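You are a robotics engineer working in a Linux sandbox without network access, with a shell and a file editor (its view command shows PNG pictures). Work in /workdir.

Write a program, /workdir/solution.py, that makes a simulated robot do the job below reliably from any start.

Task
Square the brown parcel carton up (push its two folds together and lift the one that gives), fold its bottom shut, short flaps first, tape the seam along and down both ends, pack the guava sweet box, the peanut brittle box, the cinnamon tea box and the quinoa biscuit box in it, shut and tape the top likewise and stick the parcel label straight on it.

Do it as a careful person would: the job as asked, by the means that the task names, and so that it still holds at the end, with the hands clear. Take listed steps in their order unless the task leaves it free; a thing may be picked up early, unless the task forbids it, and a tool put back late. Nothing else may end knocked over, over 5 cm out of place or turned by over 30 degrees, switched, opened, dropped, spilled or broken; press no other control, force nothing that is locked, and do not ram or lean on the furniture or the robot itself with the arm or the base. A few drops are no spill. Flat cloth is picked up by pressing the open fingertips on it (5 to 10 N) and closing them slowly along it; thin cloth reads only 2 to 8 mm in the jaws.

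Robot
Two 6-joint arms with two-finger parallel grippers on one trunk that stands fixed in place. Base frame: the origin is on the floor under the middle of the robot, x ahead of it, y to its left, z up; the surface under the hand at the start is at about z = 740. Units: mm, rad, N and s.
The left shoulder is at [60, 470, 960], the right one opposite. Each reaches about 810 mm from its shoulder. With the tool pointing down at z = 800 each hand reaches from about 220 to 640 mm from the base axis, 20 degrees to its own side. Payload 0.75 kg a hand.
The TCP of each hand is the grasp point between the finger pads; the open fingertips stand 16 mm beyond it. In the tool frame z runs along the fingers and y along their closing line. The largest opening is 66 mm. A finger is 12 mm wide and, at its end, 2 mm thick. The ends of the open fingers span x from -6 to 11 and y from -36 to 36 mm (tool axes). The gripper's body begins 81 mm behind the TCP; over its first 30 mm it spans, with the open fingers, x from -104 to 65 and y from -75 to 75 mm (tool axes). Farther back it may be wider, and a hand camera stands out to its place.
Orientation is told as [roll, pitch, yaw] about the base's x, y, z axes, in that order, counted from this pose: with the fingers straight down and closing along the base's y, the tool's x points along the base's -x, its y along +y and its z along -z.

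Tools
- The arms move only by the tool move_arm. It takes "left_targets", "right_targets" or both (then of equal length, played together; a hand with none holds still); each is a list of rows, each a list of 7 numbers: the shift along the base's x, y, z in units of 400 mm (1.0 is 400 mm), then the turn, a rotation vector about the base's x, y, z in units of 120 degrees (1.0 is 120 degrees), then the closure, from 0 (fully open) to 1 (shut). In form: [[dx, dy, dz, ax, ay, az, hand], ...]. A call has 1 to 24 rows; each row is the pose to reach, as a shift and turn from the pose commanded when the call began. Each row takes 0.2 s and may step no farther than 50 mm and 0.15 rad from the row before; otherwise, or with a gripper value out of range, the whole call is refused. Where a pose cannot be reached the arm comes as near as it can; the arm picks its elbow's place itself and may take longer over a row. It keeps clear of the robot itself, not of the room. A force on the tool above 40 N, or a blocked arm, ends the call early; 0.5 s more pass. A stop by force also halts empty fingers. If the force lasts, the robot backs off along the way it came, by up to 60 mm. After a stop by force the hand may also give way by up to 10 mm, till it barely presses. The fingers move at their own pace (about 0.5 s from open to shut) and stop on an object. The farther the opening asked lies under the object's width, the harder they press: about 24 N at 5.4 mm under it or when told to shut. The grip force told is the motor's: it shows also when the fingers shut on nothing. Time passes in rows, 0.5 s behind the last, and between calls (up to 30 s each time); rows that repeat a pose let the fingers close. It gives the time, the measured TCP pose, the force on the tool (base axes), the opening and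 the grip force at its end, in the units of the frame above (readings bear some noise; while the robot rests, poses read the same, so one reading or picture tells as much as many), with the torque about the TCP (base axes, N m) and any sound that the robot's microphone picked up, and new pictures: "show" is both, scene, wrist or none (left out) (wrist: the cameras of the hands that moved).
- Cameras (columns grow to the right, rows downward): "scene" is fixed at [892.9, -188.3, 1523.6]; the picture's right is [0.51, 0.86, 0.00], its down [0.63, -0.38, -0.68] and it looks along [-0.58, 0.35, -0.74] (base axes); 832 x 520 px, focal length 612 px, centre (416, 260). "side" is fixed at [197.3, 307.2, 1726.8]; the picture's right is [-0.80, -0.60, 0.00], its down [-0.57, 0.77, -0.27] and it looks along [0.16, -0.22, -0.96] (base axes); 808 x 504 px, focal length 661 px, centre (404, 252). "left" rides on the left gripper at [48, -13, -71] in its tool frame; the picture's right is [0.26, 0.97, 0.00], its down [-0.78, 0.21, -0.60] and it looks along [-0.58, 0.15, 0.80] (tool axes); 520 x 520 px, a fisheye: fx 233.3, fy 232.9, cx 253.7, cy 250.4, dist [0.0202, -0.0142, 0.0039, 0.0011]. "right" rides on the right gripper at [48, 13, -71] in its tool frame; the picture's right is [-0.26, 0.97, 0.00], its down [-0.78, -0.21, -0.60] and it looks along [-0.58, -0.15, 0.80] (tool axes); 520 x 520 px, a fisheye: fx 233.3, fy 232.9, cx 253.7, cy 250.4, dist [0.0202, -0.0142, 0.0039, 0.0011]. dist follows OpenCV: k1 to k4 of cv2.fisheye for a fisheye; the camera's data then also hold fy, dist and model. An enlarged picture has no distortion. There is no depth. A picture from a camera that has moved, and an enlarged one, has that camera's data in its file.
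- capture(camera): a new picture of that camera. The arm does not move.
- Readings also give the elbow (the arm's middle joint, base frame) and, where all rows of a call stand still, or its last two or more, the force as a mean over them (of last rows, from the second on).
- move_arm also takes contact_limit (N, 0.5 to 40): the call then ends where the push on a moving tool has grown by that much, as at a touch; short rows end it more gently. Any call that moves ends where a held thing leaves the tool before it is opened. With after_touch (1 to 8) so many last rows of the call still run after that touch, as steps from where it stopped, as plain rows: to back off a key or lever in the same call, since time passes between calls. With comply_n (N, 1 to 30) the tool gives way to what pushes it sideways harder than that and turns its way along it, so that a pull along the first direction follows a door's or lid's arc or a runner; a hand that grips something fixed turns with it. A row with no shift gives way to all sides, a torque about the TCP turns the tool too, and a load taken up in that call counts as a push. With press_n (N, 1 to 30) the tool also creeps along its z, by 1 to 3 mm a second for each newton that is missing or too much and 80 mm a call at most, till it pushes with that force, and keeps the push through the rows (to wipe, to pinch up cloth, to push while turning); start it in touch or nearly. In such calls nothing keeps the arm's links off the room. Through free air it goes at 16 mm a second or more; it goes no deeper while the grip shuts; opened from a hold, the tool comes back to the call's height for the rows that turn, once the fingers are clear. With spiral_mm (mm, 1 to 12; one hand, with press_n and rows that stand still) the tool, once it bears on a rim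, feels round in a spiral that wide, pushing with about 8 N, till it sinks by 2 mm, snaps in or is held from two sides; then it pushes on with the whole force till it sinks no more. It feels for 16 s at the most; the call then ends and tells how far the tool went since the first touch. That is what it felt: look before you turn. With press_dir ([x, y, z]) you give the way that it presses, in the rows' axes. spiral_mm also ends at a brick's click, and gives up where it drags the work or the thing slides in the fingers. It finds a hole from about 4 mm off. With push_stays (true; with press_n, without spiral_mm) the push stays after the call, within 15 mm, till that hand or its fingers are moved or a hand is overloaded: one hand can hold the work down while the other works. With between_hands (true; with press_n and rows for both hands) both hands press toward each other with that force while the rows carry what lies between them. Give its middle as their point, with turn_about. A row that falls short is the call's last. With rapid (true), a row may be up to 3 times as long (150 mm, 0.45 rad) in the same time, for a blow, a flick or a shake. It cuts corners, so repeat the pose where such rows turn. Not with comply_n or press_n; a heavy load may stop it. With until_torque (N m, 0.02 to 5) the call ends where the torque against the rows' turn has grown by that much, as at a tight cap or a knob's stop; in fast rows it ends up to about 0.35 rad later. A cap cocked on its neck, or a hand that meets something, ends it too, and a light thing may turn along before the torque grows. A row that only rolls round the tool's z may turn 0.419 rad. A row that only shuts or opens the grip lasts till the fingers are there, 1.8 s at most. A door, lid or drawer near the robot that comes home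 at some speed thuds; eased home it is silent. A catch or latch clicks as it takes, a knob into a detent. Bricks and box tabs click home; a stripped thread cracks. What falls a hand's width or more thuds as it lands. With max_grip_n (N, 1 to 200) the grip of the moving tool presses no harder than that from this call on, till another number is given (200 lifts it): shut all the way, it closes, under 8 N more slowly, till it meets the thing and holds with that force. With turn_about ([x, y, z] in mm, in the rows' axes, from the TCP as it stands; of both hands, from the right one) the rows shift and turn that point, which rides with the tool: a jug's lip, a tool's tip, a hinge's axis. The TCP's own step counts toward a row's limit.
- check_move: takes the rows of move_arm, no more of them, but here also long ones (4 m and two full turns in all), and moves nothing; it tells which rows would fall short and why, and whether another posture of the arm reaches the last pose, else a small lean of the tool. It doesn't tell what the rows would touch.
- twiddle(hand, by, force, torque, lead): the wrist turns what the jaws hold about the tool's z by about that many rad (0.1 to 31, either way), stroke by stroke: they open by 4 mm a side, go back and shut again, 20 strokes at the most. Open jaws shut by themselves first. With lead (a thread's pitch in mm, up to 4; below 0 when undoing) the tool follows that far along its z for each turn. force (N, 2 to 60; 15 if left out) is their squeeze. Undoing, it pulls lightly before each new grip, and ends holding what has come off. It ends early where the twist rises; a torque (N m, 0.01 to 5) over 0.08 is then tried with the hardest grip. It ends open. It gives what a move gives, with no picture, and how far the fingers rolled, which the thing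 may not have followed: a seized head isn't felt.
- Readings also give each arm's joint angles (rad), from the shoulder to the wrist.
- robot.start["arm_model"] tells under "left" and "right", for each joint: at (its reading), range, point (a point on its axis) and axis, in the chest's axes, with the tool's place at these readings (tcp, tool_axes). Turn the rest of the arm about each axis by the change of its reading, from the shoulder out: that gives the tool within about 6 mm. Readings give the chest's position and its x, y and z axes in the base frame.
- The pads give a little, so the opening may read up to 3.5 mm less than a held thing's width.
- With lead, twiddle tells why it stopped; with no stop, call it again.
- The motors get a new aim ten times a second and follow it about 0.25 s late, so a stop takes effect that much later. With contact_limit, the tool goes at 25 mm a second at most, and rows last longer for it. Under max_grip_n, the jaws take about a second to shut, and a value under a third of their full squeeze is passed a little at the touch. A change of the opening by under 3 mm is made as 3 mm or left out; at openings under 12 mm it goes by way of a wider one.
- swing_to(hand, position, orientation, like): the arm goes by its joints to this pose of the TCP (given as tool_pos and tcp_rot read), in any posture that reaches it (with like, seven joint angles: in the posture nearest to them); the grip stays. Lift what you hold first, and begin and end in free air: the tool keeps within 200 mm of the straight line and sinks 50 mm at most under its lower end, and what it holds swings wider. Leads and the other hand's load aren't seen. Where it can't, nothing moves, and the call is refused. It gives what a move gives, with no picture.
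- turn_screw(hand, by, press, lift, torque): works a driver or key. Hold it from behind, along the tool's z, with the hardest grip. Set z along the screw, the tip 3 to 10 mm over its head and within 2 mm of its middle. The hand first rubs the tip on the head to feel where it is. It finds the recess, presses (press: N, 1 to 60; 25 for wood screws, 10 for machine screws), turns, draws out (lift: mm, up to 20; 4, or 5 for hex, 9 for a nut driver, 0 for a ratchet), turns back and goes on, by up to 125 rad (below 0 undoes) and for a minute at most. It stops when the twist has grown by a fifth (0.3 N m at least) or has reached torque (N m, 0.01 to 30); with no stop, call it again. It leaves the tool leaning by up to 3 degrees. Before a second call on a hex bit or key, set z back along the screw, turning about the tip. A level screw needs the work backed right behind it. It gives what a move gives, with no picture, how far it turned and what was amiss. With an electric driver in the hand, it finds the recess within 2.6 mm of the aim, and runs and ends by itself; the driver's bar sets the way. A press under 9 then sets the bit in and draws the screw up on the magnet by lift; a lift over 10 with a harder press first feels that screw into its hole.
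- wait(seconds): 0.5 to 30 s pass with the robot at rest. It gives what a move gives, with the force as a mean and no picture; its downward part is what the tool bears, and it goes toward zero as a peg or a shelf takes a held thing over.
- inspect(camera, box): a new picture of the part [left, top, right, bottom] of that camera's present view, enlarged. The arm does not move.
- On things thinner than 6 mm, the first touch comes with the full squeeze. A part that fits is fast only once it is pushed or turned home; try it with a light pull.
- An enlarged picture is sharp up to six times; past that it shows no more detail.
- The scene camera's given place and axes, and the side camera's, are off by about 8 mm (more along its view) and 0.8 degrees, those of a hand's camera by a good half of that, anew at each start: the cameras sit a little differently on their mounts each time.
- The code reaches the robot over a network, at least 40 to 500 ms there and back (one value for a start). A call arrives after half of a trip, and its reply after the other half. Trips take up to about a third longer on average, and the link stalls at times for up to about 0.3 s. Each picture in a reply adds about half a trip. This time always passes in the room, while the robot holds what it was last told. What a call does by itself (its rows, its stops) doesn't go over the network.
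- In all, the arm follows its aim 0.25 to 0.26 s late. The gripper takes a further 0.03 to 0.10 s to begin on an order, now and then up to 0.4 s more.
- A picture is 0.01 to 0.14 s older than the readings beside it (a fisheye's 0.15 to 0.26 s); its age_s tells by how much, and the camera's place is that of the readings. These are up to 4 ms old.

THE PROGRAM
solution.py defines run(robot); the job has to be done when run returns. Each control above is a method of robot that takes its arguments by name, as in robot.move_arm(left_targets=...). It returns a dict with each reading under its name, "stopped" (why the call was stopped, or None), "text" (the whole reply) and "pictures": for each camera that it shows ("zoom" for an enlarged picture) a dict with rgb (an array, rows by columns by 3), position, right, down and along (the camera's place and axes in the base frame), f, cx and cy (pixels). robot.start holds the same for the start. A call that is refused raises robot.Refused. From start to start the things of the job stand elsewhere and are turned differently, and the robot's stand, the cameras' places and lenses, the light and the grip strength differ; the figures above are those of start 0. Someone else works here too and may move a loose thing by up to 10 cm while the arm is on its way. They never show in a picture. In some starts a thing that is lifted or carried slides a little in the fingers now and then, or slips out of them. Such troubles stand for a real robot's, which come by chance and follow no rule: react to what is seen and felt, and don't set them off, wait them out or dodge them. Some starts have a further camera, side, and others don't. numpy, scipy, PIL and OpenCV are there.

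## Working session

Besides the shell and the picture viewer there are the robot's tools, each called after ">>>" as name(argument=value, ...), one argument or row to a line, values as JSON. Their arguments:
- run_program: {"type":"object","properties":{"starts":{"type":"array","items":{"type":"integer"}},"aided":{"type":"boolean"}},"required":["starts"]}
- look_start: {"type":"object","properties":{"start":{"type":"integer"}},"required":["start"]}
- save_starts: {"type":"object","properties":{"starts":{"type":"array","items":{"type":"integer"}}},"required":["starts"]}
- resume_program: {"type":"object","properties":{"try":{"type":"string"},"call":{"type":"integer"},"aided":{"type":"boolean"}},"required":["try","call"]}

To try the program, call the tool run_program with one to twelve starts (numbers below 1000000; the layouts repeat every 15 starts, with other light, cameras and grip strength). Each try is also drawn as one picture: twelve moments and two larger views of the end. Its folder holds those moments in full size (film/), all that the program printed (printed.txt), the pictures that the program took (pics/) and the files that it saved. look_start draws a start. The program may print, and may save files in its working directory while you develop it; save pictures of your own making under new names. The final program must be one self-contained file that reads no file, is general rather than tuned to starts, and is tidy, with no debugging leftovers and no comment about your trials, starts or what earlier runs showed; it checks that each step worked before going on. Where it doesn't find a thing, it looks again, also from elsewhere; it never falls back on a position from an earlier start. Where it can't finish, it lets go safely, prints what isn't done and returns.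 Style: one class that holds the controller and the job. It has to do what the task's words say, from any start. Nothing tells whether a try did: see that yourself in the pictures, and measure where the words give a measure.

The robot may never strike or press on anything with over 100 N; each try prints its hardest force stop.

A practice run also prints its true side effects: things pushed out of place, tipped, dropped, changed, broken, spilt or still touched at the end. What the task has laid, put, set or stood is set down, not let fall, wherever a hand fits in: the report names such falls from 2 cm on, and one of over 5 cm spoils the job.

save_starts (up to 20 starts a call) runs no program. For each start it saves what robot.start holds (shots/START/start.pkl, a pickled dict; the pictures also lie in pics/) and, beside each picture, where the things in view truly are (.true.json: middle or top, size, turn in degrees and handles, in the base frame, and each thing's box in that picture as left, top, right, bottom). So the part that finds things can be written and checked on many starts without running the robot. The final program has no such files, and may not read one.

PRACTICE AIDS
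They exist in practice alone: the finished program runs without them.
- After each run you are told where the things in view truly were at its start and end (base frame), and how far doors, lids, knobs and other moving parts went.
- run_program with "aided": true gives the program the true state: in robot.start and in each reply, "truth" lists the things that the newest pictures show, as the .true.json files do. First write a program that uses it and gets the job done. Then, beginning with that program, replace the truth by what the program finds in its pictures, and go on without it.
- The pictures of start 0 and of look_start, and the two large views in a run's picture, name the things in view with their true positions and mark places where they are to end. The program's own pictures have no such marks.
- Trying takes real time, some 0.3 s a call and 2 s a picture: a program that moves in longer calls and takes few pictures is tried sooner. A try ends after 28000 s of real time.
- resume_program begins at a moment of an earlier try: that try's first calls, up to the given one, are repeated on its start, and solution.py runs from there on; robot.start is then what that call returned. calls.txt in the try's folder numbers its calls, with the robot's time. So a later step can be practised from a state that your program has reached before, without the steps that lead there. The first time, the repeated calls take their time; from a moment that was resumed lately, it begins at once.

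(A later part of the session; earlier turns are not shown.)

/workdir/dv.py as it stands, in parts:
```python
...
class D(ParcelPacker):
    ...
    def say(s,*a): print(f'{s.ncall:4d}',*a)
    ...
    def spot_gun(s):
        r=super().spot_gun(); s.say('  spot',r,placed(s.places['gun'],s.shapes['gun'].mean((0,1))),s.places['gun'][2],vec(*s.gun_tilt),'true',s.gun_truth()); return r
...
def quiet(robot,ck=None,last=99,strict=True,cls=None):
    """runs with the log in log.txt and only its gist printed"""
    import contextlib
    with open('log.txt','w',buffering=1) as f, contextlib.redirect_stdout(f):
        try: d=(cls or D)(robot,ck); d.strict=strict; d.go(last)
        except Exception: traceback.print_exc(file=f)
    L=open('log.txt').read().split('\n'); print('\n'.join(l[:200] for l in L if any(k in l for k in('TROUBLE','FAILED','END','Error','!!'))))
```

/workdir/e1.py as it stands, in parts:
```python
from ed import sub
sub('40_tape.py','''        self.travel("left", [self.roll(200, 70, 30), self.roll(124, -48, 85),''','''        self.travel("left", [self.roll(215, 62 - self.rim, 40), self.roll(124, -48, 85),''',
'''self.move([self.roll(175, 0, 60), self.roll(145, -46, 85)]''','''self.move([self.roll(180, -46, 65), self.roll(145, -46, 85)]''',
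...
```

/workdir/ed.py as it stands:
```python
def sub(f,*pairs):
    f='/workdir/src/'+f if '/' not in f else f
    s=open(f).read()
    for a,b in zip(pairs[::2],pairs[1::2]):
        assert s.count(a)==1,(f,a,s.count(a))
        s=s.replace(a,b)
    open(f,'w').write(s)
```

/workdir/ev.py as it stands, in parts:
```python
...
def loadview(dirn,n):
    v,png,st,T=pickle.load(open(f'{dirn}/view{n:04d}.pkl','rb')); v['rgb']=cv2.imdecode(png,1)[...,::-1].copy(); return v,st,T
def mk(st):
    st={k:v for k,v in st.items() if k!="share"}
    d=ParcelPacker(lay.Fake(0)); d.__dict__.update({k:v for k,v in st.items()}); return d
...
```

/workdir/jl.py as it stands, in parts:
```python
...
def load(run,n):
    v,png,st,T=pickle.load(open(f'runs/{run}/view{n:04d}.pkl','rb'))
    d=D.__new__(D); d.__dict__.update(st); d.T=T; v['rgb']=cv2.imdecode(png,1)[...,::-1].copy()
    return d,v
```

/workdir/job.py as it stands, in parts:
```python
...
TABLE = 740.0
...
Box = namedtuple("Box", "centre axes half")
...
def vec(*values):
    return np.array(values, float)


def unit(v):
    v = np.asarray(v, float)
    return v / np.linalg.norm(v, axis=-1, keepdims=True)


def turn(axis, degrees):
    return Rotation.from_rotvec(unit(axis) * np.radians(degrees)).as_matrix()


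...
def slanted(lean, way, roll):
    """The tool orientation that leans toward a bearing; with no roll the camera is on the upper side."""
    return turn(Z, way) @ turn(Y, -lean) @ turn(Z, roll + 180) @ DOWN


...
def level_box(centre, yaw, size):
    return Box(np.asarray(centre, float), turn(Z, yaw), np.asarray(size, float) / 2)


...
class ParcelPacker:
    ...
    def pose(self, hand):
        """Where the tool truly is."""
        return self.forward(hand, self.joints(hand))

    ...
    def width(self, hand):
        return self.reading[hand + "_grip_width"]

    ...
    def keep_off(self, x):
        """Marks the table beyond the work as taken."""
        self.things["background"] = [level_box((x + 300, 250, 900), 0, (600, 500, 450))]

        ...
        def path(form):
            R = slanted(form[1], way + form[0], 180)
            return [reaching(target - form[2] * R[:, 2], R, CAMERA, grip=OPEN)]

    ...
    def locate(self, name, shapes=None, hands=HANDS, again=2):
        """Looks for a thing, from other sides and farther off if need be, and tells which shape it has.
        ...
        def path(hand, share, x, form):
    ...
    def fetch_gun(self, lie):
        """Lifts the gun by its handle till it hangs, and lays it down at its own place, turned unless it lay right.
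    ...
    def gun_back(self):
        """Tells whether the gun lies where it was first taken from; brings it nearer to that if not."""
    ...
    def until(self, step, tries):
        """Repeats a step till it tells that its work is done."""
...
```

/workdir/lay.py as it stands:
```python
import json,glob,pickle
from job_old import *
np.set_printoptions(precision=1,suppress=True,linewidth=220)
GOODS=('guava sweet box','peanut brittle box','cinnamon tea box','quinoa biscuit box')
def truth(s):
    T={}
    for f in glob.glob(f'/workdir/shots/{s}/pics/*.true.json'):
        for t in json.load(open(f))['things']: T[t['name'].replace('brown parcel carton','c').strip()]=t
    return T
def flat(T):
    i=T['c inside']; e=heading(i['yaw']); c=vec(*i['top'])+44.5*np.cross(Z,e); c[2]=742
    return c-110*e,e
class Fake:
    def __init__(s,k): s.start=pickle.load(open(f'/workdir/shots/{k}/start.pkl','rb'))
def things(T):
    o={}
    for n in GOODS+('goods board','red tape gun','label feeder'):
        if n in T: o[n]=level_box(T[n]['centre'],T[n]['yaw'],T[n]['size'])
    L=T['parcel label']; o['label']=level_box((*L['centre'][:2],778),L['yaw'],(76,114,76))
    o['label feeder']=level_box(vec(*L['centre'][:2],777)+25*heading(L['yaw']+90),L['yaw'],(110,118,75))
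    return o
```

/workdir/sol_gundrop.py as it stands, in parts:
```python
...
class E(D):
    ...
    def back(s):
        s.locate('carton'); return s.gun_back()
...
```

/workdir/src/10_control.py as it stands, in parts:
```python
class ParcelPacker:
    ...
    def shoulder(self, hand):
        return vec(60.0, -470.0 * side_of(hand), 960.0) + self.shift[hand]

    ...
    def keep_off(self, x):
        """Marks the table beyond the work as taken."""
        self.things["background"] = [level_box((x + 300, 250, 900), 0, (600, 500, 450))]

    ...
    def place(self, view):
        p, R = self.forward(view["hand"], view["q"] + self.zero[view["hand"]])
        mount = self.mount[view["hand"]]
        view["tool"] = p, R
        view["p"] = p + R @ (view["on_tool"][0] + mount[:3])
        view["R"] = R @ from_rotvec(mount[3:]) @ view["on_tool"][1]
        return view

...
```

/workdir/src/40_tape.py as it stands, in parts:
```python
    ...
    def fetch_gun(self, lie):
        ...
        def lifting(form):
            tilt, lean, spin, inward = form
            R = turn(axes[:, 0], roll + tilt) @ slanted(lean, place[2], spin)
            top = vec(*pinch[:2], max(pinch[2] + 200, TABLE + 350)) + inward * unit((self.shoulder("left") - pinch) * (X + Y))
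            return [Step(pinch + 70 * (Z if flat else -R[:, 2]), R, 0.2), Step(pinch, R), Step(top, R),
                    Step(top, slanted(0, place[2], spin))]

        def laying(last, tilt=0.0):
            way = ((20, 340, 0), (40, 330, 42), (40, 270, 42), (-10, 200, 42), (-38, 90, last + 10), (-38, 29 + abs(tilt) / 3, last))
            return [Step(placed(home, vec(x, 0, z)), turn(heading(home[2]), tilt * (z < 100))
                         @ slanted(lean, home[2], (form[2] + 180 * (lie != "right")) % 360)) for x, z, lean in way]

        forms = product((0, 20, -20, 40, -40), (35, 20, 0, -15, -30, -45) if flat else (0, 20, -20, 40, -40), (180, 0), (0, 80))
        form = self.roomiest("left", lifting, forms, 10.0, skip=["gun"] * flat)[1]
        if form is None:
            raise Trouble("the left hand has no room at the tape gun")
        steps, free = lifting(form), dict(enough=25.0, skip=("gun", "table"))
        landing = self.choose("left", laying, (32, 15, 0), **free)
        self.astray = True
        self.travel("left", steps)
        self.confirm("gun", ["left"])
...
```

```bash
cd /workdir; cat src/50_pack.py; cat dv.py; cat sol_dev.py; cat sol_gundrop.py
```

```text
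    # ------------------------------------------------------------------ packing

    @staticmethod
    def by_box(box, form, up=0.0, aside=0 * Z, grip=None):
        """The waypoint at which a hand holds a box: form is its lean, the end it faces and its shift from the middle."""
        lean, end, shift = form
        along, top = end * box.axes[:, 0], box.axes[:, 2]
        R = tool_axes(along * np.tan(np.radians(lean)) - top, x=along)
        return reaching(box.centre - shift * along + (box.half[2] - 20) * top + up * Z + aside, R, FINGERTIP * Z, grip=grip)

    def ground(self, place):
        return BOARD * (distance_to(self.things["board"], placed(place, Z)) < 0)

    def box_at(self, name, spot=None):
        """A box as it has been seen, or lying flat at a spot."""
        place, (raised, on_end) = (self.places[name], self.lies[name]) if spot is None else (spot, LIES[0])
        half = vec(*GOODS[name]) / 2
        return Box(placed(place, (self.ground(place) + raised + half[0 if on_end else 2]) * Z),
                   turn(Z, place[2]) @ turn(Y, 90 * on_end), half)

    def taking(self, name, form, spot=None):
        """The waypoints that come down on a box."""
        box = self.box_at(name, spot)
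        return [self.by_box(box, form, 60, grip=OPEN), self.by_box(box, form)]

    def box_room(self, hand, name, form, spot=None):
        return self.room(hand, self.taking(name, form, spot), (name, *HANDS), OPEN, True, -4)

    def see_box(self, name):
        """Finds a box. If it has moved, a look from another side tells how it lies."""
        def shape(lie):
            return goods_shape(name, self.ground(self.places[name]) + lie[0], lie[1])

        before, hand = self.places[name], "left" if self.places[name][1] > 20 else "right"
        self.make_way(HANDS[hand == "left"])
        self.locate(name, hands=[hand])
        place, target = self.places[name], self.things[name][0].centre
        if np.abs(place - before).max() > 8:
            view = self.look(hand)
            self.watch(hand, target, 230, bearing(target - self.shoulder(hand)) + 45 * side_of(hand))
            views = [view, self.look(hand)]
            found = [(*self.seek(name, views, [shape(lie)], 70, shape(lie)), lie) for lie in LIES]
            place, _, _, self.lies[name] = max(found, key=lambda one: one[2] - 0.06 * any(one[3]))
        self.note(name, place, shape(self.lies[name]))

    def slot(self, name, form):
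        """A box's place in its quarter of the carton, and the waypoints that lower it there, tilted clear of the flaps."""
        far, left = list(product((1, -1), (1, -1)))[list(GOODS).index(name)]
        place, half = self.places["carton"], vec(*GOODS[name]) / 2
        M = turn(Z, place[2]) @ turn(Y, -24 * far)
        foot = placed(place, vec(22 * far, 60 * left, CARTON_FLOOR))
        box = Box(foot + M @ vec(far * half[1], 0, half[2]), M @ turn(Z, 90 * left), half)
        return vec(*(foot + far * half[1] * heading(place[2]))[:2], place[2] + 90), [
            self.by_box(box, (form[0], 1, form[2]), up, turn(Z, place[2]) @ vec(x * far, y * left, 0))
            for up, x, y in ((205, -13, -12), (140, -13, -12), (110, 3, -12), (75, 3, -12), (45, 0, 0), (10, 0, 0), (-1, 0, 0))]

    def carry(self, hand, name, form, goal, steps):
        """Takes a box and sets it down at a place, along some waypoints."""
        self.travel(hand, self.taking(name, form))
        self.note(name, self.confirm(name, [hand]), self.shapes[name])
        box, grasp = self.box_at(name), self.taking(name, form)
        self.move(**{hand: grasp}, pace=12, dwell=2, contact_limit=20)
        self.grasp(hand, name, GOODS[name][2] - 5, GOODS[name][1] + 5, grasp, max_grip_n=8 + abs(form[2]) / 6)
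        width = self.width(hand)
        del self.things[name]
        ends = [box.centre + end * (box.half[0] - 20) * box.axes[:, 0] for end in (1, -1)]
        self.load[hand] = np.c_[(ends - grasp[1].p) @ grasp[1].R, (32, 32)]
        self.move(**{hand: self.by_box(box, form, 60)}, pace=15)
        self.travel(hand, steps)
        self.move(**{hand: steps[1:-1]}, pace=12, dwell=1)
        inside = distance_to(self.things["carton"], placed(goal, 50 * Z)) < 0
        if inside and self.lag(hand)[2] > 9:
            raise Trouble(f"the {name} has come down on something")
        self.move(**{hand: steps[-1]}, pace=4, dwell=2)
        self.release(hand, 1 - (width + 8) / 66)
        self.note(name, goal, goods_shape(name, CARTON_FLOOR * inside))
        self.lies[name] = LIES[0]
        self.move(**{hand: [Step(steps[-1].p + 30 * Z), Step(grip=max(OPEN, 1 - (width + 16) / 66)), steps[0]]}, pace=15)

    def over_carton(self, name):
        return distance_to(self.things["carton"], placed(self.places[name], 50 * Z)) < 20

    def shows_inside(self, name):
        """Tells whether a box lies in the carton. If its colour doesn't show at its place there, it is looked for."""
        view = self.look("left")

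        def tone(faces):
            rgb = view["rgb"][(self.silhouette(view, faces) > 0) & self.unhidden(view)[1]] + 5.0
            return np.median(rgb / rgb.sum(1, keepdims=True), 0) if len(rgb) else np.full(3, np.nan)

        top, card = placed(self.places[name], self.shapes[name][-1:]), placed(self.places["carton"], self.shapes["carton"][:6])
        self.contrast = np.linalg.norm(tone(top) - tone(card))
        if not self.contrast > 0.04:
            with suppress(Trouble):
                self.locate(name, hands=["left"])
        return self.over_carton(name)

    def pack(self, name):
        """Brings a box a step nearer to its place in the carton. Tells whether it is there."""
        if self.over_carton(name) and self.shows_inside(name):
            self.packed.append(self.things.pop(name))
            return True
        self.locate("carton")
        if not self.centred(PACKING, "left"):
            return False
        self.see_box(name)
        room, form = max((self.box_room("left", name, form), form) for form in PACKING_FORMS)
        if room < 5 or self.lies[name][1]:
            self.hand_over(name)
            return False
        self.make_way("right")
        self.carry("left", name, form, *self.slot(name, form))
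        return False

    def hand_over(self, name):
        """Either hand lays a box flat where the left one can take it to the carton."""
        spots = [vec(*spot) for spot in product((385, 410), (90, 70, 110, 50), (100, 70, 130))]
        spots = [(max(self.box_room("left", name, form, spot) for form in PACKING_FORMS), spot)
                 for spot in spots if self.free_space(name, spot, goods_shape(name, 0.0)) > 8]
        best, leans = (-4.0, None), (45, -45, 35, -35) if self.lies[name][1] else (0, 15, -15, 28, -28)
        for hand, shift, lean, end in product(HANDS[::-1], (0, 14, -14, 22, -22), leans, (1, -1)):
            here = min(self.box_room(hand, name, (lean, end, shift)), 8 - abs(shift) / 4)
            for (fits, spot), other in product(spots, (1, -1)):
                if min(here, fits) > best[0]:
                    score = min(here, fits, self.box_room(hand, name, (lean, other, shift), spot))
                    best = max(best, (score, (hand, (lean, end, shift), spot, (lean, other, shift))), key=first)
        if best[1] is None:
            self.note(name, self.places[name] + 180 * Z, self.shapes[name])
            raise Trouble(f"neither hand can take the {name}")
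        hand, form, spot, last = best[1]
        self.make_way(HANDS[hand == "left"])
        self.carry(hand, name, form, spot, [self.by_box(self.box_at(name, spot), last, up) for up in (60, 12, -1)])

    # ------------------------------------------------------------------ label

    @staticmethod
    def label_pinch(form, pitch):
        """The tool's orientation in the label's frame: form is the hand, its skew (degrees) and its upper finger."""
        return turn(Y, pitch) @ tool_axes(heading(form[1]), y=form[2] * Z)

    def label_taking(self, form):
        place = self.places["label"]
        R, spot = turn(Z, place[2]) @ self.label_pinch(form, 15), placed(place, vec(-43, 0, LABEL_HEIGHT))
        return ([reaching(spot - back * R[:, 2] + up * Z, R, grip=0.55) for back, up in ((50, 10), (25, 0), (0, 0))]
                + [reaching(spot - back * heading(place[2]) + up * Z, R) for back, up in ((10, 3), (40, 15), (45, 110))])

    def label_laying(self, form):
        way = side_of(form[0])
        return [self.touch(vec(LABEL_SPOT, way * y, z), turn(Z, 90 * way) @ self.label_pinch(form, pitch))
                for y, z, pitch in ((-27, 90, 15), (-27, 50, 15), (-35, 32, 20), (-40, 17, 26), (-43, 11, 28),
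                                    (-85, 10, 28), (-130, 60, 28))]

    def take_label(self):
        """Draws the label off its feeder; with the right hand if it has room, since the left one pins better."""
        def room(form):
            return min(20, self.ease(form[0], self.label_taking(form) + self.label_laying(form))[0],
                       self.room(form[0], self.label_taking(form), ("label", *HANDS), 0.55)
                       ) - 0.3 * abs(form[1]) + 7 * side_of(form[0])

        if self.holding:
            return True
        self.locate("carton")
        self.make_way("left")
        self.locate("label", hands=["right"])
        self.label_form = form = max(product(HANDS, range(-30, 31, 5), (1, -1)), key=room)
        hand, steps = form[0], self.label_taking(form)
        self.make_way(HANDS[hand == "left"])
        self.travel(hand, steps + self.label_laying(form))
        self.confirm("label", [hand])
        self.move(**{hand: steps[1:3]}, pace=8, dwell=2)
        self.grasp(hand, "label", -1.0, 4.0)
        self.load[hand] = np.array([[*(self.label_pinch(form, 15).T @ vec(x, y, -0.5 * x)), 25]
                                    for x, y in product((35, 80), (-20, 20))])
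        for step, pace in zip(steps[3:], (2, 5, 15)):
            self.move(**{hand: step}, pace=pace)
        self.forget(hand)
        view, edges = self.look(hand), np.array([sheet(vec(-50, y, LABEL_HEIGHT), 50 * X, 8 * Y) for y in (-35, 27)])
        white = self.evidence(view, COLOURS["label"])[self.silhouette(view, placed(self.places["label"], edges)) > 0]
        self.contrast = np.sum(white > 0) / (len(white) + 1)
        if self.contrast > 0.7:
            self.release(hand, 0.55)
        return bool(self.holding)

    def lay_label(self):
        """One hand lays the label on the top, and lets go while the other pins it there."""
        hand, steps = self.label_form[0], self.label_laying(self.label_form)
        other = HANDS[hand == "left"]
        self.travel(hand, steps)
        self.move(**{hand: steps[1]}, pace=12)
        self.holding.pop(hand, None)
        self.move(**{hand: steps[2:5]}, pace=3, dwell=2)
        self.load[hand] = np.zeros((0, 4))
        pin = self.pressing(other, vec(LABEL_SPOT, 35 * side_of(hand), 0))
        self.travel(other, pin)
        self.move(**{other: pin[1:]}, pace=6, dwell=2)
        self.release(hand, 0.8)
        self.move(**{hand: steps[5]}, pace=3)
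        self.move(**{hand: steps[6]}, pace=15)
        self.move(**{other: [pin[1], pin[0]]}, pace=15)
        return True

    def press_label(self):
        """Presses the label down all over. Tells whether it lies straight on the top."""
        self.locate("carton")
        self.make_way("right")
        for x, y in product((23, -23), (45, 0, -45)):
            press = self.pressing("left", vec(LABEL_SPOT + x, y * np.sign(x), 0), 30)
            self.travel("left", press)
            self.move(press[1:], pace=6, dwell=2)
            self.move([press[1], press[0]], pace=15)
        self.locate("carton")
        spot = vec(*placed(self.places["carton"], LABEL_SPOT * X)[:2], self.places["carton"][2] + 90)
        self.watch("left", placed(spot, self.rim * Z), 230, leans=(10, 25))
        view = self.look("left")
        place, _, sharpness = self.refine([view], [self.evidence(view, COLOURS["label"])], [label_shape(self.rim + 1)], spot)
        self.contrast = sharpness, place - spot
        return sharpness > 0.45 and abs(place[2] - spot[2]) < 10

    def pressing(self, hand, spot, above=50.0):
        """The waypoints with which the shut fingertips press on a spot of the top."""
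        def path(form):
            return [self.touch(spot + up * Z, slanted(*form), -force * Z, SHUT) for up, force in ((above, 0), (12, 0), (2, 7))]

        forms = product((15, 35, 52, 56, 60, 64), [side_of(hand) * way for way in (90, 75, 60)], (180, 0, 90, 270))
        return self.choose(hand, path, forms, 8.0, grip=SHUT)
"""dev wrapper: logging, checkpoints, truth"""
import sys,time,pickle,os,glob,copy,traceback
sys.path.insert(0,'/workdir')
from job import *
np.set_printoptions(precision=1,suppress=True,linewidth=220)
DRY=bool(os.environ.get('DRY'))
NOCK=('robot','t0','T','strict')
def true_place(T,name):
    if name=='gun':
        g=T.get('red tape gun'); return g and vec(*(g['centre']+turn(Z,g['yaw'])@vec(-86.5,-17,0))[:2],g['yaw'])
    if name=='label':
        g=T.get('parcel label'); return g and vec(*g['centre'][:2],g['yaw']+90)
    if name in GOODS:
        g=T.get(name); return g and vec(*g['centre'][:2],g['yaw'])
    th=next((T[k]['now'] if 'back' not in k else 180-T[k]['now'] for k in('c left wall','c right wall','c back wall') if k in T),90); t=np.radians(th)
    s=vec(-np.cos(t),np.sin(t),0); o=vec(np.sin(t),np.cos(t),0)
    mid={'front':-75*s-2*Y,'back':75*s+2*Y,'left':110*X+2*o,'right':-110*X-2*o}; m=[];w=[]
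    for k,p in mid.items():
        n='c' if k=='front' else f'c {k} wall'
        if n in T: m.append(p); w.append(T[n]['centre'])
        for e,sg in(('top',1),('bottom',-1)):
            n=f'c {k} {e} flap'
            if n in T: m.append(p+sg*Z*(50.5 if k in('front','back') else 47)); w.append(T[n]['pivot'])
    if len(m)<3: return None
    m=np.array(m); w=np.array(w,float); R=Rotation.align_vectors(w-w.mean(0),m-m.mean(0))[0].as_matrix()
    return vec(*(w.mean(0)-R@m.mean(0))[:2],bearing(R[:,0])-90)
def angles(T):
    g=lambda k:('%.0f'%T[k]['now'] if k in T else '?')
    return f"wall {g('c left wall')}/{g('c right wall')} "+' '.join(e[0]+':'+','.join(g(f'c {w} {e} flap') for w in('left','right','front','back')) for e in('bottom','top'))
class D(ParcelPacker):
    strict=True; probe=True; lastgun=None
    def __init__(s,robot,ck=None):
        s.t0=time.time(); s.T={}; s.ncall=0; s.stage=0; super().__init__(robot)
        if ck:
            f=ck if ck.endswith(('.ck','.pkl')) else None
            for g in ([] if f else glob.glob(f'/workdir/runs/*/{ck}*.ck')):
                r=pickle.load(open(g,'rb'))['reading']
                if np.abs(vec(*r['left_tool_pos'],*r['right_tool_pos'])-vec(*robot.start['left_tool_pos'],*robot.start['right_tool_pos'])).max()<.6 and abs(r['clock']-robot.start['clock'])<1.5: f=g
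            print('resume',f); st=pickle.load(open(f,'rb')); s.__dict__.update(st[2] if f.endswith('pkl') else st); s.__dict__.pop('share',0); s.reading=robot.start; s.upset=False
    def say(s,*a): print(f'{s.ncall:4d}',*a)
    def call(s,name,**a):
        r=super().call(name,**a); s.ncall+=1
        if name!='capture': s.T={}
        for t in r.get('truth') or []: s.T[t['name'].replace('brown parcel carton','c').strip()]=t
        s.lastgun=s.T.get('red tape gun') or (None if s.holding else s.lastgun)
        if r.get('stopped'): s.say('!!',r['stopped'][:90])
        heard=[l for l in r.get('text','').split('\n') if 'heard' in l]
        if name=='move_arm':
            with open('moves.txt','a') as f:
                fr=sys._getframe(1)
                while fr.f_code.co_name in('play','play_all','move','call'): fr=fr.f_back
                print(s.ncall,fr.f_code.co_name,fr.f_lineno,*heard,end=' ',file=f)
            s.pending=[h for h in HANDS if h+'_targets' in a]
        return r
    def play(s,rows,options):
        try:
            n=super().play(rows,options)
            if s.probe and 'left' in rows and s.has('left','gun') and np.linalg.norm(s.push['left'][:2])>5 and s.push['left'][1]<0: s.pending2=1
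            return n
        finally:
            with open('jl.pkl','ab') as f:
                for h in rows: pickle.dump((s.ncall,h,s.aim[h],s.slack[h],s.push[h],s.trim[h],s.joints(h),len(s.load[h]),sys._getframe(3).f_code.co_name,np.array([r[0] for r in rows[h]])),f)
            with open('moves.txt','a') as f:
                M=turn(Z,-s.places['carton'][2]) if 'carton' in s.places else np.eye(3); o=placed(s.places.get('carton',(0,0,0)),s.rim*Z)
                for h in rows:
                    p,R=s.pose(h); print('|',h[0],M@(p+R@TIP-o),'lag',M@s.lag(h),'F',M@vec(*s.reading[h+'_wrist_force']),'w',s.width(h),end=' ',file=f)
                print(file=f)
            if s.__dict__.pop('pending2',0): s.peek('wall'); s.say('   ',*(vec(*s.T[k].get('pivot',s.T[k]['centre'])) for k in s.T if 'flap' in k and ('front' in k or 'back' in k)),s.gun_error())
    def look(s,hand):
        v=super().look(hand); v['n']=s.ncall
        ok,png=cv2.imencode('.png',v['rgb'][...,::-1])
        pickle.dump(({k:x for k,x in v.items() if k!='rgb'},png,s.state(),dict(s.T)),open(f'view{s.ncall:04d}.pkl','wb')); return v
    def peek(s,tag,save=False):
        r=s.call('capture',camera='scene'); t=true_place(s.T,'carton'); o=''
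        if t is not None:
            M=turn(Z,-t[2])
            for h in HANDS: p,R=s.pose(h); o+=f' {h[0]} {M@(p+R@TIP-placed(t,s.rim*Z))}'
        s.say(tag,t,angles(s.T),o)
        if save: cv2.imwrite(f'{tag}.png',r['pictures']['scene']['rgb'][...,::-1])
    def state(s): return {k:v for k,v in s.__dict__.items() if k not in NOCK}|{'reading':{k:v for k,v in s.reading.items() if k not in('pictures','truth')}}
    def seek(s,*a):
        r=super().seek(*a); s.quality=r[2]
        if sys._getframe(1).f_code.co_name!='find': s.say('    seek',a[0][:6],r[0],r[1],'%.2f'%r[2])
        return r
    def find(s,name,views,shapes,radius=130.0):
        pickle.dump((name,[v['n'] for v in views],shapes,radius,s.state(),dict(s.T),sys._getframe(1).f_code.co_name),open(f'find{s.ncall:04d}{name[:2]}.pkl','wb'))
        old=s.places[name]; i=super().find(name,views,shapes,radius); t=true_place(s.T,name); e=''
        if t is not None: e=s.places[name]-t; e[2]=wrap(e[2],180)
        s.say(' ',sys._getframe(1).f_code.co_name[:4],name[:6],i,s.places[name],'moved',s.places[name]-old,'err',e,'q%.0f'%(100*s.quality),angles(s.T) if name=='carton' and s.T else '')
        return i
    def gun_truth(s):
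        g=s.lastgun; return g and (g['handles'][0],g['centre'],g['yaw'],g.get('tilt'))
    def spot_gun(s):
        r=super().spot_gun(); s.say('  spot',r,placed(s.places['gun'],s.shapes['gun'].mean((0,1))),s.places['gun'][2],vec(*s.gun_tilt),'true',s.gun_truth()); return r
    def gun_lie(s):
        r=super().gun_lie(); s.say('  lie',r,s.places['gun'],s.gun_truth()); return r
    def shift_carton(s,*a): s.say('  shift',s.places['carton'],*a); super().shift_carton(*a)
    def slide(s,g): s.say('  slide',s.places['carton'],g); super().slide(g)
    def push_folds(s,a,k): s.say('  folds',s.places['carton'],a,k,'rooms %.0f %.0f'%sys._getframe(1).f_locals['rooms']); super().push_folds(a,k)
    def see_gun(s):
        try: super().see_gun()
        finally: s.say('  hold',s.hold,'%.0f'%s.quality,s.gun_error())
    def tape_shows(s,view,end):
        r=super().tape_shows(view,end); s.say('  tape',r.all(),*np.round(100*s.bands).astype(int)); return r
    def shows_inside(s,name):
        r=super().shows_inside(name); t=true_place(s.T,name); s.say('  inside',name[:6],r,'%.2f'%s.contrast,None if t is None else s.places[name]-t); return r
    def take_label(s):
        s.contrast=None; r=super().take_label(); s.say('  label',s.label_form,r,s.contrast); return r
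    def press_label(s):
        r=super().press_label(); t=true_place(s.T,'label'); c=true_place(s.T,'carton')
        s.say('  pressed',r,s.contrast,None if t is None or c is None else (turn(Z,-c[2])@(t-c)*vec(1,1,0)+wrap(t[2]-c[2]-90,180)*Z)); return r
    def gun_error(s):
        g=s.T.get('red tape gun')
        if not g: return '?'
        p,R=s.pose('left'); o,a=gun_in_hand(s.hold); c,h=((R@a).T@(vec(*t)-p-R@o)-m for t,m in((g['centre'],vec(86.5,17,29)),(g['handles'][0],vec(0,0,29))))
        return f'handle {h} centre {c}'
    def mishap(s):
        s.say('TROUBLE',sys.exc_info()[1],[(f.name,f.lineno) for f in traceback.extract_tb(sys.exc_info()[2])][1:4])
        if s.strict and not any(k in str(sys.exc_info()[1]) for k in('moved','not give')): raise StopIteration
    def go(s,last=99):
        steps=s.steps(); what='end'
        try:
            while s.stage<min(len(steps),last):
                what,step,tries=steps[s.stage]; s.say(f'== {s.stage} {what} t={s.reading["clock"]:.0f}/{time.time()-s.t0:.0f}')
                if not DRY: pickle.dump(s.state(),open(f's{s.stage:02d}_{s.ncall}.ck','wb'))
                try: s.until(step,tries)
                except Trouble as e:
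                    if step!=s.gun_back: raise
                    s.say('FAILED (goes on)',what,e)
                s.stage+=1
            if not DRY: pickle.dump(s.state(),open(f's{s.stage:02d}_{s.ncall}.ck','wb'))
        except (Trouble,StopIteration) as e: s.say('FAILED',what,e)
        if not s.strict or s.stage==len(steps): s.finish()
        s.say('END stage',s.stage,f't={s.reading["clock"]:.0f}')
def quiet(robot,ck=None,last=99,strict=True,cls=None):
    """runs with the log in log.txt and only its gist printed"""
    import contextlib
    with open('log.txt','w',buffering=1) as f, contextlib.redirect_stdout(f):
        try: d=(cls or D)(robot,ck); d.strict=strict; d.go(last)
        except Exception: traceback.print_exc(file=f)
    L=open('log.txt').read().split('\n'); print('\n'.join(l[:200] for l in L if any(k in l for k in('TROUBLE','FAILED','END','Error','!!'))))
import sys; sys.path.insert(0,'/workdir')
from dv import *
def run(robot): quiet(robot,strict=False)
import sys; sys.path.insert(0,'/workdir')
from dv import *
class E(D):
    drop=None
    def grasp(s,h,name,*a,**k):
        try: super().grasp(h,name,*a,**k)
        finally: s.say('  grasp',name,s.width(h),s.pose(h)[0],s.pose(h)[1][:,2]*10)
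    def trial(s):
        if s.drop is None: return True
        s.locate('carton')
        steps=s.gun_taking()
        if not steps: return False
        s.take_gun(*steps); d,s.drop=s.drop,None; s.travel('left',[s.roll(d[0],d[1]-s.rim,d[2])])
        s.move(Step(grip=0),dwell=8); s.move(Step(grip=SHUT),dwell=4); raise Trouble('not dropped')
    def back(s):
        s.locate('carton'); return s.gun_back()
    def go(s,last):
        for d in DROPS:
            s.say('== drop',d); s.drop=d; s.until(s.trial,3); s.until(s.back,6)
DROPS=[(200,25,60),(170,45,85),(100,250,80),(215,62,40),(205,30,20)]
def run(robot):
    quiet(robot,'/workdir/runs/077_start37/s08_329.ck',strict=False,cls=E)
```

```bash
cd /workdir; ls shots | tr '\n' ' '; python3 - <<'E'
import json,glob,collections
c=collections.Counter()
for f in glob.glob('shots/*/pics/*scene.true.json')+glob.glob('shots/*/*scene*.true.json'):
    d=json.load(open(f))
    d=d if isinstance(d,list) else d.get('things',d)
    for t in d:
        if 'carton' not in t['name']: c[t['name']]+=1
print(c)
E
cat t69.py; cat dry.py | head -70; cat dryall.sh
```

```text
0 1 10 11 12 13 14 2 3 4 5 6 7 8 9 Counter({'guava sweet box': 15, 'peanut brittle box': 15, 'cinnamon tea box': 15, 'quinoa biscuit box': 15, 'parcel label': 15, 'goods board': 12, 'red tape gun': 3, 'label feeder': 2})
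from ev import *
dn=sys.argv[1]
for a in sys.argv[2:]:
    n0,cnt=map(int,(a+':6').split(':')[:2]); ns=sorted(int(f[-8:-4]) for f in glob.glob(dn+'/view*.pkl') if int(f[-8:-4])>=n0)[:cnt]
    V=[loadview(dn,n) for n in ns]; d=mk(V[0][1]); it=iter([v[0] for v in V]+[v[0] for v in V[3:6]])
    d.watch=lambda *a:None; d.look=lambda h: next(it); t=time.time()
    cl=d.climb; Q=[]; d.climb=lambda *a:(r:=cl(*a),Q.append(r[0]/1e4))[0]
    try: r=d.spot_gun()
    except Trouble as e: r=e
    print(a,r,placed(d.places['gun'],d.shapes['gun'].mean((0,1))),d.places['gun'][2],vec(*getattr(d,'gun_tilt')),100*vec(*Q),'%.1fs'%(time.time()-t),[(g['handles'][0],g['yaw'],g.get('tilt')) for v in V if (g:=v[2].get('red tape gun'))][:1],d.table_edge)
import os,sys,io,contextlib
os.environ['DRY']='1'
from dv import *
import lay
from multiprocessing import Pool
class Dry(D):
    def joints(s,h): return s.aim[h] if hasattr(s,'aim') and h in s.aim else s.read_joints(h)
    def sync(s,h): pass
    def swing(s,h,q):
        s.ncall+=1; s.say('   swing',h,np.round(s.aim[h]*57.3),np.round((q-s.aim[h])*57.3),list(s.holding),sys._getframe(2).f_code.co_name); s.aim[h]=q; return True
    def look(s,h): return dict(hand=h)
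    def tour(s): s.move(*(Step(vec(330,-300*side_of(h),1040),DOWN,joints=True) for h in HANDS)); return []
    def find(s,name,views,shapes,radius=130.):
        if s.stage==0: p=true_place(s.T0,name); p[2]=wrap(p[2],180); s.note(name,p,shapes[0]); return 0
        if name=='carton' and JIT: s.note(name,s.places[name]+s.rng.uniform(-1,1,3)*JIT*vec(1,1,.4),s.shapes[name])
        return next((i for i,x in enumerate(shapes) if x.shape==s.shapes[name].shape and np.allclose(x,s.shapes[name])),len(shapes)-1)
    def confirm(s,name,*a): return s.places[name]
    def shows_inside(s,name): return True
    def evidence(s,*a): return np.zeros((4,4))
    def silhouette(s,*a): return np.zeros((4,4))
    def refine(s,v,m,sh,place): return place,0,1
    def see_gun(s): pass
    def spot_gun(s): return True
    def share(s,*a): return 0.
    def seek(s,name,*a): return s.places[name],0,1.
    def fit(s,v,m,sh,place): return place,0
    def tape_shows(s,v,e): return np.ones(len(e),bool)
    def width(s,h): return 66*(1-s.grip[h])
    def grasp(s,h,name,*a,**k): s.move(**{h:Step(grip=1-(a[0]+a[1])/132)}); s.holding[h]=Held(name,40,-5,-s.aimed(h)[1][2],a[2] if len(a)>2 else None)
    def play(s,rows,options):
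        s.ncall+=1; worst=(999,'',''); lim=(999,)
        for i in range(len(next(iter(rows.values())))):
            for h,path in rows.items(): s.aim[h],s.grip[h],s.push[h]=path[i]
            for h in rows:
                worst=min(worst,(*min((g,n) for n,g in s.clearances(h,s.aim[h],skip=('carton',),fingers=False).items()),h)); q=s.aim[h]
                lim=min(lim,(150*np.minimum(q-JOINT_RANGE[:,0],JOINT_RANGE[:,1]-q).min(),'lim',h),(605.9-np.linalg.norm(s.arm_chain(h,q)[0][3]-s.shoulder(h)),'reach',h))
        fr=sys._getframe(1)
        while fr.f_code.co_name in('play','play_all','move','call'): fr=fr.f_back
        for w in (worst,lim):
            if w[0]<8 and not (w[1] in('table','board') and len(s.load[w[2]])) and w[1]!='tilt' and not (w[1]=='label' and 'label' in fr.f_code.co_name) and not (w[1]=='gun' and fr.f_code.co_name in('take_gun','grasp','release','put_back')): s.say('   near %.0f'%w[0],*w[1:],fr.f_code.co_name,fr.f_lineno)
        s.reading=dict(s.reading,clock=s.reading['clock']+.2*(i+1)+1.0,left_wrist_torque=[0,0,0])
        if 'tape_right'==fr.f_code.co_name and np.linalg.norm(s.push['left'][:2])>5: s.reading['left_wrist_torque']=list(-.5*s.pose('left')[1][:,2])
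        return i+1
JIT=float(os.environ.get('JIT',0))
def one(k):
    f=(glob.glob(f'/workdir/runs/054_start{k}/views.pkl')+glob.glob(f'/workdir/runs/011_start{k}/views.pkl'))[0]
    o=io.StringIO()
    with contextlib.redirect_stdout(o):
        R=lay.Fake(k); R.Refused=KeyError; d=Dry(R); d.T0=pickle.load(open(f,'rb'))[4]; d.rng=np.random.default_rng(k); d.go(int(os.environ.get('LAST',99)))
    return o.getvalue()
if __name__=='__main__':
    ks=[int(a) for a in sys.argv[1:]] or range(15)
    for k,o in zip(ks,Pool(2).map(one,ks)):
        print('--- start',k); print(o if len(ks)==1 else '\n'.join(l for l in o.split('\n') if '==' not in l and l))
cd /workdir; python3 build.py && OMP_NUM_THREADS=1 python3 dry.py "$@" > /tmp/dry.txt; awk '/^---/{s=$3} /TROUBLE/{print s,$0} /END/{e=e" "s":"$4} END{print e}' /tmp/dry.txt | cut -c1-220
awk '/^---/{s=$3} /near/{k=$4" "$5" "$6" "$7" "$8; if(last[k]!=s){n[k]=n[k]" "s}; last[k]=s; if(!(k in m)||$3<m[k])m[k]=$3} END{for(k in n)print k,"min",m[k],"in",n[k]}' /tmp/dry.txt | sort
```

```bash
cd /workdir; python3 - <<'E'
from ed import *
sub('10_control.py','''        """Marks the table beyond the work as taken."""
        self.things["background"] = [level_box((x + 300, 250, 900), 0, (600, 500, 450))]''','''        """Marks the table beyond the work as taken by the placard, which leans back."""
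        axes = turn(Y, 20)
        self.things["background"] = [Box(vec(x, 270, TABLE) + axes @ vec(300, 0, 100), axes, vec(300, 270, 300))]''')
sub('40_tape.py','''            tilt, lean, spin, inward = form
            R = turn(axes[:, 0], roll + tilt) @ slanted(lean, place[2], spin)
            top = vec(*pinch[:2], max(pinch[2] + 200, TABLE + 350)) + inward * unit((self.shoulder("left") - pinch) * (X + Y))
''','''            tilt, lean, spin, nearer = form
            R = turn(axes[:, 0], roll + tilt) @ slanted(lean, place[2], spin)
            top = vec(*pinch[:2], max(pinch[2] + 200, TABLE + 350)) + nearer * vec(-80, 150 * (pinch[0] > 520), 0)
''')
sub('40_tape.py','(180, 0), (0, 80))','(180, 0), (0, 1))')
E
python3 build.py; ls runs/090_start37 | head -60 | tr '\n' ' '; tail -12 runs/090_start37/log.txt | cut -c1-260; cat ev.py
```

```text
calls.txt film film.png find0333ca.pkl find0335gu.pkl find0340gu.pkl find0361ca.pkl find0363gu.pkl find0369ca.pkl find0371gu.pkl find0376gu.pkl find0397ca.pkl find0399gu.pkl find0405ca.pkl find0407gu.pkl find0412gu.pkl find0424ca.pkl find0446ca.pkl find0468ca.pkl find0490ca.pkl find0512ca.pkl find0534ca.pkl find0556ca.pkl jl.pkl log.txt moves.txt pics printed.txt solution.py view0332.pkl view0333.pkl view0335.pkl view0337.pkl view0340.pkl view0360.pkl view0361.pkl view0363.pkl view0365.pkl view0368.pkl view0369.pkl view0371.pkl view0373.pkl view0376.pkl view0396.pkl view0397.pkl view0399.pkl view0401.pkl view0404.pkl view0405.pkl view0407.pkl view0409.pkl view0412.pkl view0423.pkl view0424.pkl view0426.pkl view0428.pkl view0430.pkl view0432.pkl view0434.pkl view0436.pkl  574   lie propped [598.  308.5 -58.1] ([604.0, 304.0, 772.0], [555.0, 384.0, 789.0], 122.0, 90)
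 574 TROUBLE the left hand has no room at the tape gun [('back', 16), ('gun_back', 1514), ('gun_taking', 1495)]
Traceback (most recent call last):
  File "/workdir/dv.py", line 139, in quiet
    try: d=(cls or D)(robot,ck); d.strict=strict; d.go(last)
                                                  ~~~~^^^^^^
  File "solution.py", line 19, in go
    s.say('== drop',d); s.drop=d; s.until(s.trial,3); s.until(s.back,6)
                                                      ~~~~~~~^^^^^^^^^^
  File "/workdir/job.py", line 1918, in until
    raise Trouble(reason)
RuntimeError: the left hand has no room at the tape gun
"""offline re-evaluation of recorded finds"""
from dv import *
import lay
def loadview(dirn,n):
    v,png,st,T=pickle.load(open(f'{dirn}/view{n:04d}.pkl','rb')); v['rgb']=cv2.imdecode(png,1)[...,::-1].copy(); return v,st,T
def mk(st):
    st={k:v for k,v in st.items() if k!="share"}
    d=ParcelPacker(lay.Fake(0)); d.__dict__.update({k:v for k,v in st.items()}); return d
def loadfind(f):
    name,ns,shapes,radius,st,T,who=pickle.load(open(f,'rb')); d=mk(st)
    return d,name,[d.place(loadview(os.path.dirname(f),n)[0]) for n in ns],shapes,radius,T,who
def overlay(d,views,faces,out,maps=None,truth=None):
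    ims=[]
    for i,v in enumerate(views):
        im=v['rgb'][...,::-1].copy()
        for F,c in((truth,(255,0,0)),(faces,(0,255,0))):
            if F is not None: cv2.drawContours(im,cv2.findContours(d.silhouette(v,F),cv2.RETR_LIST,cv2.CHAIN_APPROX_NONE)[0],-1,c,1)
        ims.append(im)
        if maps: ims.append(cv2.cvtColor((127+127*maps[i]).astype(np.uint8),cv2.COLOR_GRAY2BGR))
    cv2.imwrite(out,np.hstack(ims))
def jl(dn):
    f=open(dn+'/jl.pkl','rb'); L=[]
    while True:
        try: L.append(pickle.load(f))
        except EOFError: return L
def laststate(dn,before=9999):
    n=max(int(f[-8:-4]) for f in glob.glob(dn+'/view*.pkl') if int(f[-8:-4])<=before); return mk(loadview(dn,n)[1])
```

```bash
cd /workdir; grep -n "spot\|lie\|== drop\|grasp" runs/090_start37/log.txt | cut -c1-200 | head -20; cat > t71.py <<'E'
from ev import *
dn='runs/090_start37'
ns=sorted(int(f[-8:-4]) for f in glob.glob(dn+'/view*.pkl'))
for n0 in (426,448,470):
    V=[loadview(dn,n) for n in [n for n in ns if n>=n0][:9]]; d=mk(V[0][1]); d.keep_off(625); it=iter([v[0] for v in V])
    d.watch=lambda *a:None; d.look=lambda h: next(it); r=d.spot_gun(); print(r,d.places['gun'],d.gun_tilt)
    def tr(h,steps,*a):
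        print([ (s.p,s.R[:,2]*10) for s in steps]); raise KeyError
    d.travel=tr
    try: d.fetch_gun('propped')
    except KeyError: pass
    except Trouble as e: print(e)
E
python3 t71.py
```

```text
2: 329 == drop (200, 25, 60)
5: 337   lie right [364.2 563.8  -0.2] ([361.0, 564.0, 769.0], [455.0, 579.0, 769.0], -1.0, 0)
7: 342   grasp gun 21.8 [401.2 564.8 769.5] [ 6.7 -0.  -7.4]
11: 365   lie right [364.2 563.8   0. ] ([360.0, 563.0, 769.0], [453.0, 579.0, 769.0], -1.0, 0)
12: 365 == drop (170, 45, 85)
15: 373   lie right [362.8 563.8  -0.8] ([360.0, 563.0, 769.0], [453.0, 579.0, 769.0], -1.0, 0)
17: 378   grasp gun 21.8 [400.4 565.  769.8] [ 6.7 -0.1 -7.4]
21: 401   lie right [355.2 560.5  -0.6] ([351.0, 560.0, 769.0], [445.0, 577.0, 769.0], 0.0, 0)
22: 401 == drop (100, 250, 80)
25: 409   lie right [353.  560.5  -1.4] ([351.0, 560.0, 769.0], [445.0, 577.0, 769.0], 0.0, 0)
27: 414   grasp gun 21.8 [389.  561.2 768.8] [ 6.7 -0.1 -7.4]
30: 442   spot False [600.8 307.8 780.1] -58.6875 [ 24.2 -28.5] true ([604.0, 304.0, 772.0], [555.0, 384.0, 789.0], 122.0, 90)
31: 442   lie propped [601.  308.  -58.7] ([604.0, 304.0, 772.0], [555.0, 384.0, 789.0], 122.0, 90)
34: 464   spot False [599.8 307.8 781.1] -58.5 [ 25. -26.] true ([604.0, 304.0, 772.0], [555.0, 384.0, 789.0], 122.0, 90)
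35: 464   lie propped [600.  308.  -58.5] ([604.0, 304.0, 772.0], [555.0, 384.0, 789.0], 122.0, 90)
38: 486   spot False [597.8 308.3 784.1] -57.75 [ 24.5 -23.5] true ([604.0, 304.0, 772.0], [555.0, 384.0, 789.0], 122.0, 90)
39: 486   lie propped [598.  308.5 -57.8] ([604.0, 304.0, 772.0], [555.0, 384.0, 789.0], 122.0, 90)
42: 508   spot False [598.2 307.5 785.2] -58.3125 [ 27. -42.] true ([604.0, 304.0, 772.0], [555.0, 384.0, 789.0], 122.0, 90)
43: 508   lie propped [598.  307.5 -58.3] ([604.0, 304.0, 772.0], [555.0, 384.0, 789.0], 122.0, 90)
46: 530   spot False [597.8 307.8 785.1] -58.125 [ 26. -24.] true ([604.0, 304.0, 772.0], [555.0, 384.0, 789.0], 122.0, 90)
False [601.  308.  -58.7] (np.float64(24.25), np.float64(-28.5))
[(array([589.7, 301.7, 848.9]), array([ 1.6,  0.9, -9.8])), (array([600.8, 307.8, 780.1]), array([ 1.6,  0.9, -9.8])), (array([ 520.8,  457.8, 1090. ]), array([ 1.6,  0.9, -9.8])), (array([ 520.8,  457.8, 1090. ]), array([  0.,   0., -10.]))]
False [600.  308.  -58.5] (np.float64(25.0), np.float64(-26.0))
the left hand has no room at the tape gun
False [598.  308.5 -57.8] (np.float64(24.5), np.float64(-23.5))
[(array([593.2, 278.5, 847.3]), array([ 0.7,  4.3, -9. ])), (array([597.8, 308.3, 784.1]), array([ 0.7,  4.3, -9. ])), (array([ 517.8,  458.3, 1090. ]), array([ 0.7,  4.3, -9. ])), (array([ 517.8,  458.3, 1090. ]), array([  0.,   0., -10.]))]
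```

```bash
cd /workdir; sed -n '420,428p' runs/090_start37/calls.txt | cut -c1-150; cat > solution.py <<'E'
import sys; sys.path.insert(0,'/workdir')
from dv import *
class E(D):
    def grasp(s,h,name,*a,**k):
        try: super().grasp(h,name,*a,**k)
        finally: s.say('  grasp',name,s.width(h),s.pose(h)[0],s.pose(h)[1][:,2]*10)
    def back(s):
        s.locate('carton'); return s.gun_back()
    def go(s,last):
        s.keep_off(625.); s.until(s.back,6); s.say('END')
def run(robot):
    quiet(robot,'/workdir/runs/090_start37/view0424.pkl',strict=False,cls=E)
E
cp solution.py sol_prop.py
```

```text
420 975.3 s move_arm
421 980.3 s move_arm
422 981.5 s move_arm
423 981.5 s capture
424 981.6 s capture
425 985.7 s move_arm
426 985.8 s capture
427 988.5 s move_arm
428 988.5 s capture
```

>>> resume_program(
  try="090_start37",
  call=424,
  aided=true,
)

```text
start 37: the program ran to its end; ended at 1072 s after 48 calls; force stops 0; side effects: none; picture: runs/091_start37/film.png
truly, at the start (base frame, mm): brown parcel carton middle [376.0, 266.0, 742.0], turned -52.0 degrees; guava sweet box middle [370.0, -262.0, 768.0], turned 72.0 degrees; brown parcel carton inside top [340.0, 238.0, 818.0], turned -52.0 degrees; peanut brittle box middle [404.0, -156.0, 766.0], turned 72.0 degrees; cinnamon tea box middle [288.0, -236.0, 769.0], turned 72.0 degrees; quinoa biscuit box middle [322.0, -130.0, 767.0], turned 72.0 degrees; parcel label middle [526.0, -71.0, 815.0], turned -81.0 degrees; brown parcel carton left wall middle [354.0, 293.0, 748.0], turned to 2.0 degrees (shut 90.0, open 0.0); brown parcel carton left bottom flap middle [287.0, 241.0, 748.0], turned to 0.0 degrees (shut 90.0, open 0.0); brown parcel carton front bottom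 flap middle [306.0, 211.0, 742.0], turned to 0.0 degrees (shut 90.0, open 0.0); brown parcel carton left top flap middle [420.0, 346.0, 748.0], turned to 0.0 degrees (shut 90.0, open 0.0); brown parcel carton front top flap middle [445.0, 321.0, 742.0], turned to 0.0 degrees (shut 90.0, open 0.0); brown parcel carton back wall middle [468.0, 148.0, 751.0], turned to 178.0 degrees (shut 90.0, open 0.0); brown parcel carton back bottom flap middle [399.0, 93.0, 751.0], turned to 0.0 degrees (shut 90.0, open 0.0); brown parcel carton back top flap middle [538.0, 203.0, 751.0], turned to 0.0 degrees (shut 90.0, open 0.0); goods board middle [346.0, -196.0, 744.0], turned 72.0 degrees
truly, at the end (base frame, mm): brown parcel carton middle [344.0, 280.0, 866.0], turned -101.0 degrees; guava sweet box middle [370.0, -262.0, 768.0], turned 72.0 degrees; brown parcel carton inside top [419.0, 265.0, 911.0], turned -101.0 degrees; peanut brittle box middle [404.0, -156.0, 766.0], turned 72.0 degrees; cinnamon tea box middle [288.0, -236.0, 769.0], turned 72.0 degrees; quinoa biscuit box middle [322.0, -130.0, 767.0], turned 72.0 degrees; parcel label middle [526.0, -71.0, 815.0], turned -81.0 degrees; brown parcel carton right bottom flap middle [405.0, 191.0, 913.0], turned to 90.0 degrees (shut 90.0, open 0.0); brown parcel carton right wall middle [397.0, 153.0, 866.0], turned to 88.6 degrees (shut 90.0, open 0.0); brown parcel carton front bottom flap middle [381.0, 272.0, 917.0], turned to 90.3 degrees (shut 90.0, open 0.0); brown parcel carton back bottom flap middle [456.0, 254.0, 917.0], turned to 90.2 degrees (shut 90.0, open 0.0); brown parcel carton right top flap middle [397.0, 153.0, 782.0], turned to 0.0 degrees (shut 90.0, open 0.0); brown parcel carton back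 wall middle [494.0, 247.0, 866.0], turned to 91.4 degrees (shut 90.0, open 0.0); brown parcel carton left bottom flap middle [432.0, 336.0, 913.0], turned to 90.0 degrees (shut 90.0, open 0.0); brown parcel carton front top flap middle [344.0, 280.0, 778.0], turned to -0.2 degrees (shut 90.0, open 0.0); brown parcel carton left wall middle [441.0, 373.0, 866.0], turned to 88.6 degrees (shut 90.0, open 0.0)
truly, parts that move: brown parcel carton left wall turns from 90 (shut) to 0 (open) degrees: 2 at the start, 2 to 88.6 on the way, 88.6 at the end; brown parcel carton left bottom flap turns from 90 (shut) to 0 (open) degrees: 0 at the start, 0 to 90 on the way, 90 at the end; brown parcel carton front bottom flap turns from 90 (shut) to 0 (open) degrees: 0 at the start, 0 to 90.3 on the way, 90.3 at the end; brown parcel carton left top flap turns from 90 (shut) to 0 (open) degrees: 0 at the start, 0 to 0 on the way, 0 at the end; brown parcel carton front top flap turns from 90 (shut) to 0 (open) degrees: 0 at the start, -0.2 to 0 on the way, -0.2 at the end; brown parcel carton back wall turns from 90 (shut) to 0 (open) degrees: 178 at the start, 91.4 to 178 on the way, 91.4 at the end; brown parcel carton back bottom flap turns from 90 (shut) to 0 (open) degrees: 0 at the start, 0 to 90.2 on the way, 90.2 at the end; brown parcel carton back top flap turns from 90 (shut) to 0 (open) degrees: 0 at the start, 0 to 1.5 on the way, 1.5 at the end
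 425 TROUBLE the left arm has come into another posture [('back', 8), ('locate', 972), ('watch', 963)]
 472 END
```

```bash
cd /workdir; cat runs/091_start37/log.txt | cut -c1-230; sed -n '424,428p' runs/091_start37/calls.txt
```

```text
resume /workdir/runs/090_start37/view0424.pkl
 425 TROUBLE the left arm has come into another posture [('back', 8), ('locate', 972), ('watch', 963)]
 430   loca carton 0 [420.2 265.5 -11.8] moved [0.  2.  0.5] err [ 1.3  2.3 -0.5] q73 wall 89/89 b:90,90,90,90 t:?,0,-0,?
 448   spot True [518.5 622.5 768.5] 63.0 [ 1. -1.] true ([523.0, 627.0, 769.0], [496.0, 535.0, 769.0], -117.0, 0)
 450   loca gun 0 [517.5 621.5  62.9] moved [-1.  -1.  -0.1] err [-2.6  1.7 -0.1] q89 
 452   lie right [ 517.5  621.5 -117.1] ([523.0, 627.0, 769.0], [496.0, 535.0, 769.0], -117.0, 0)
 454   conf gun 0 [ 518.5  621.8 -116.8] moved [1.  0.2 0.4] err [-1.6  2.   0.2] q91 
 456   grasp gun 21.8 [502.  590.6 768.3] [-3.  -5.9 -7.5]
 468   loca carton 0 [420.8 264.5 -11.8] moved [ 0.5 -1.   0. ] err [ 1.8  1.3 -0.5] q72 wall 89/89 b:90,90,90,90 t:?,0,-0,?
 470   loca gun 0 [351.5 561.8  -0.5] moved [ 1.2 -1.  -1. ] err [-3.   0.8 -0.5] q89 
 472   lie right [351.5 561.8  -0.5] ([348.0, 561.0, 769.0], [441.0, 578.0, 769.0], 0.0, 0)
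 472 END
424 981.3 s capture
425 982.5 s move_arm
426 983.4 s swing_to
427 986.1 s move_arm
428 987.3 s move_arm
```

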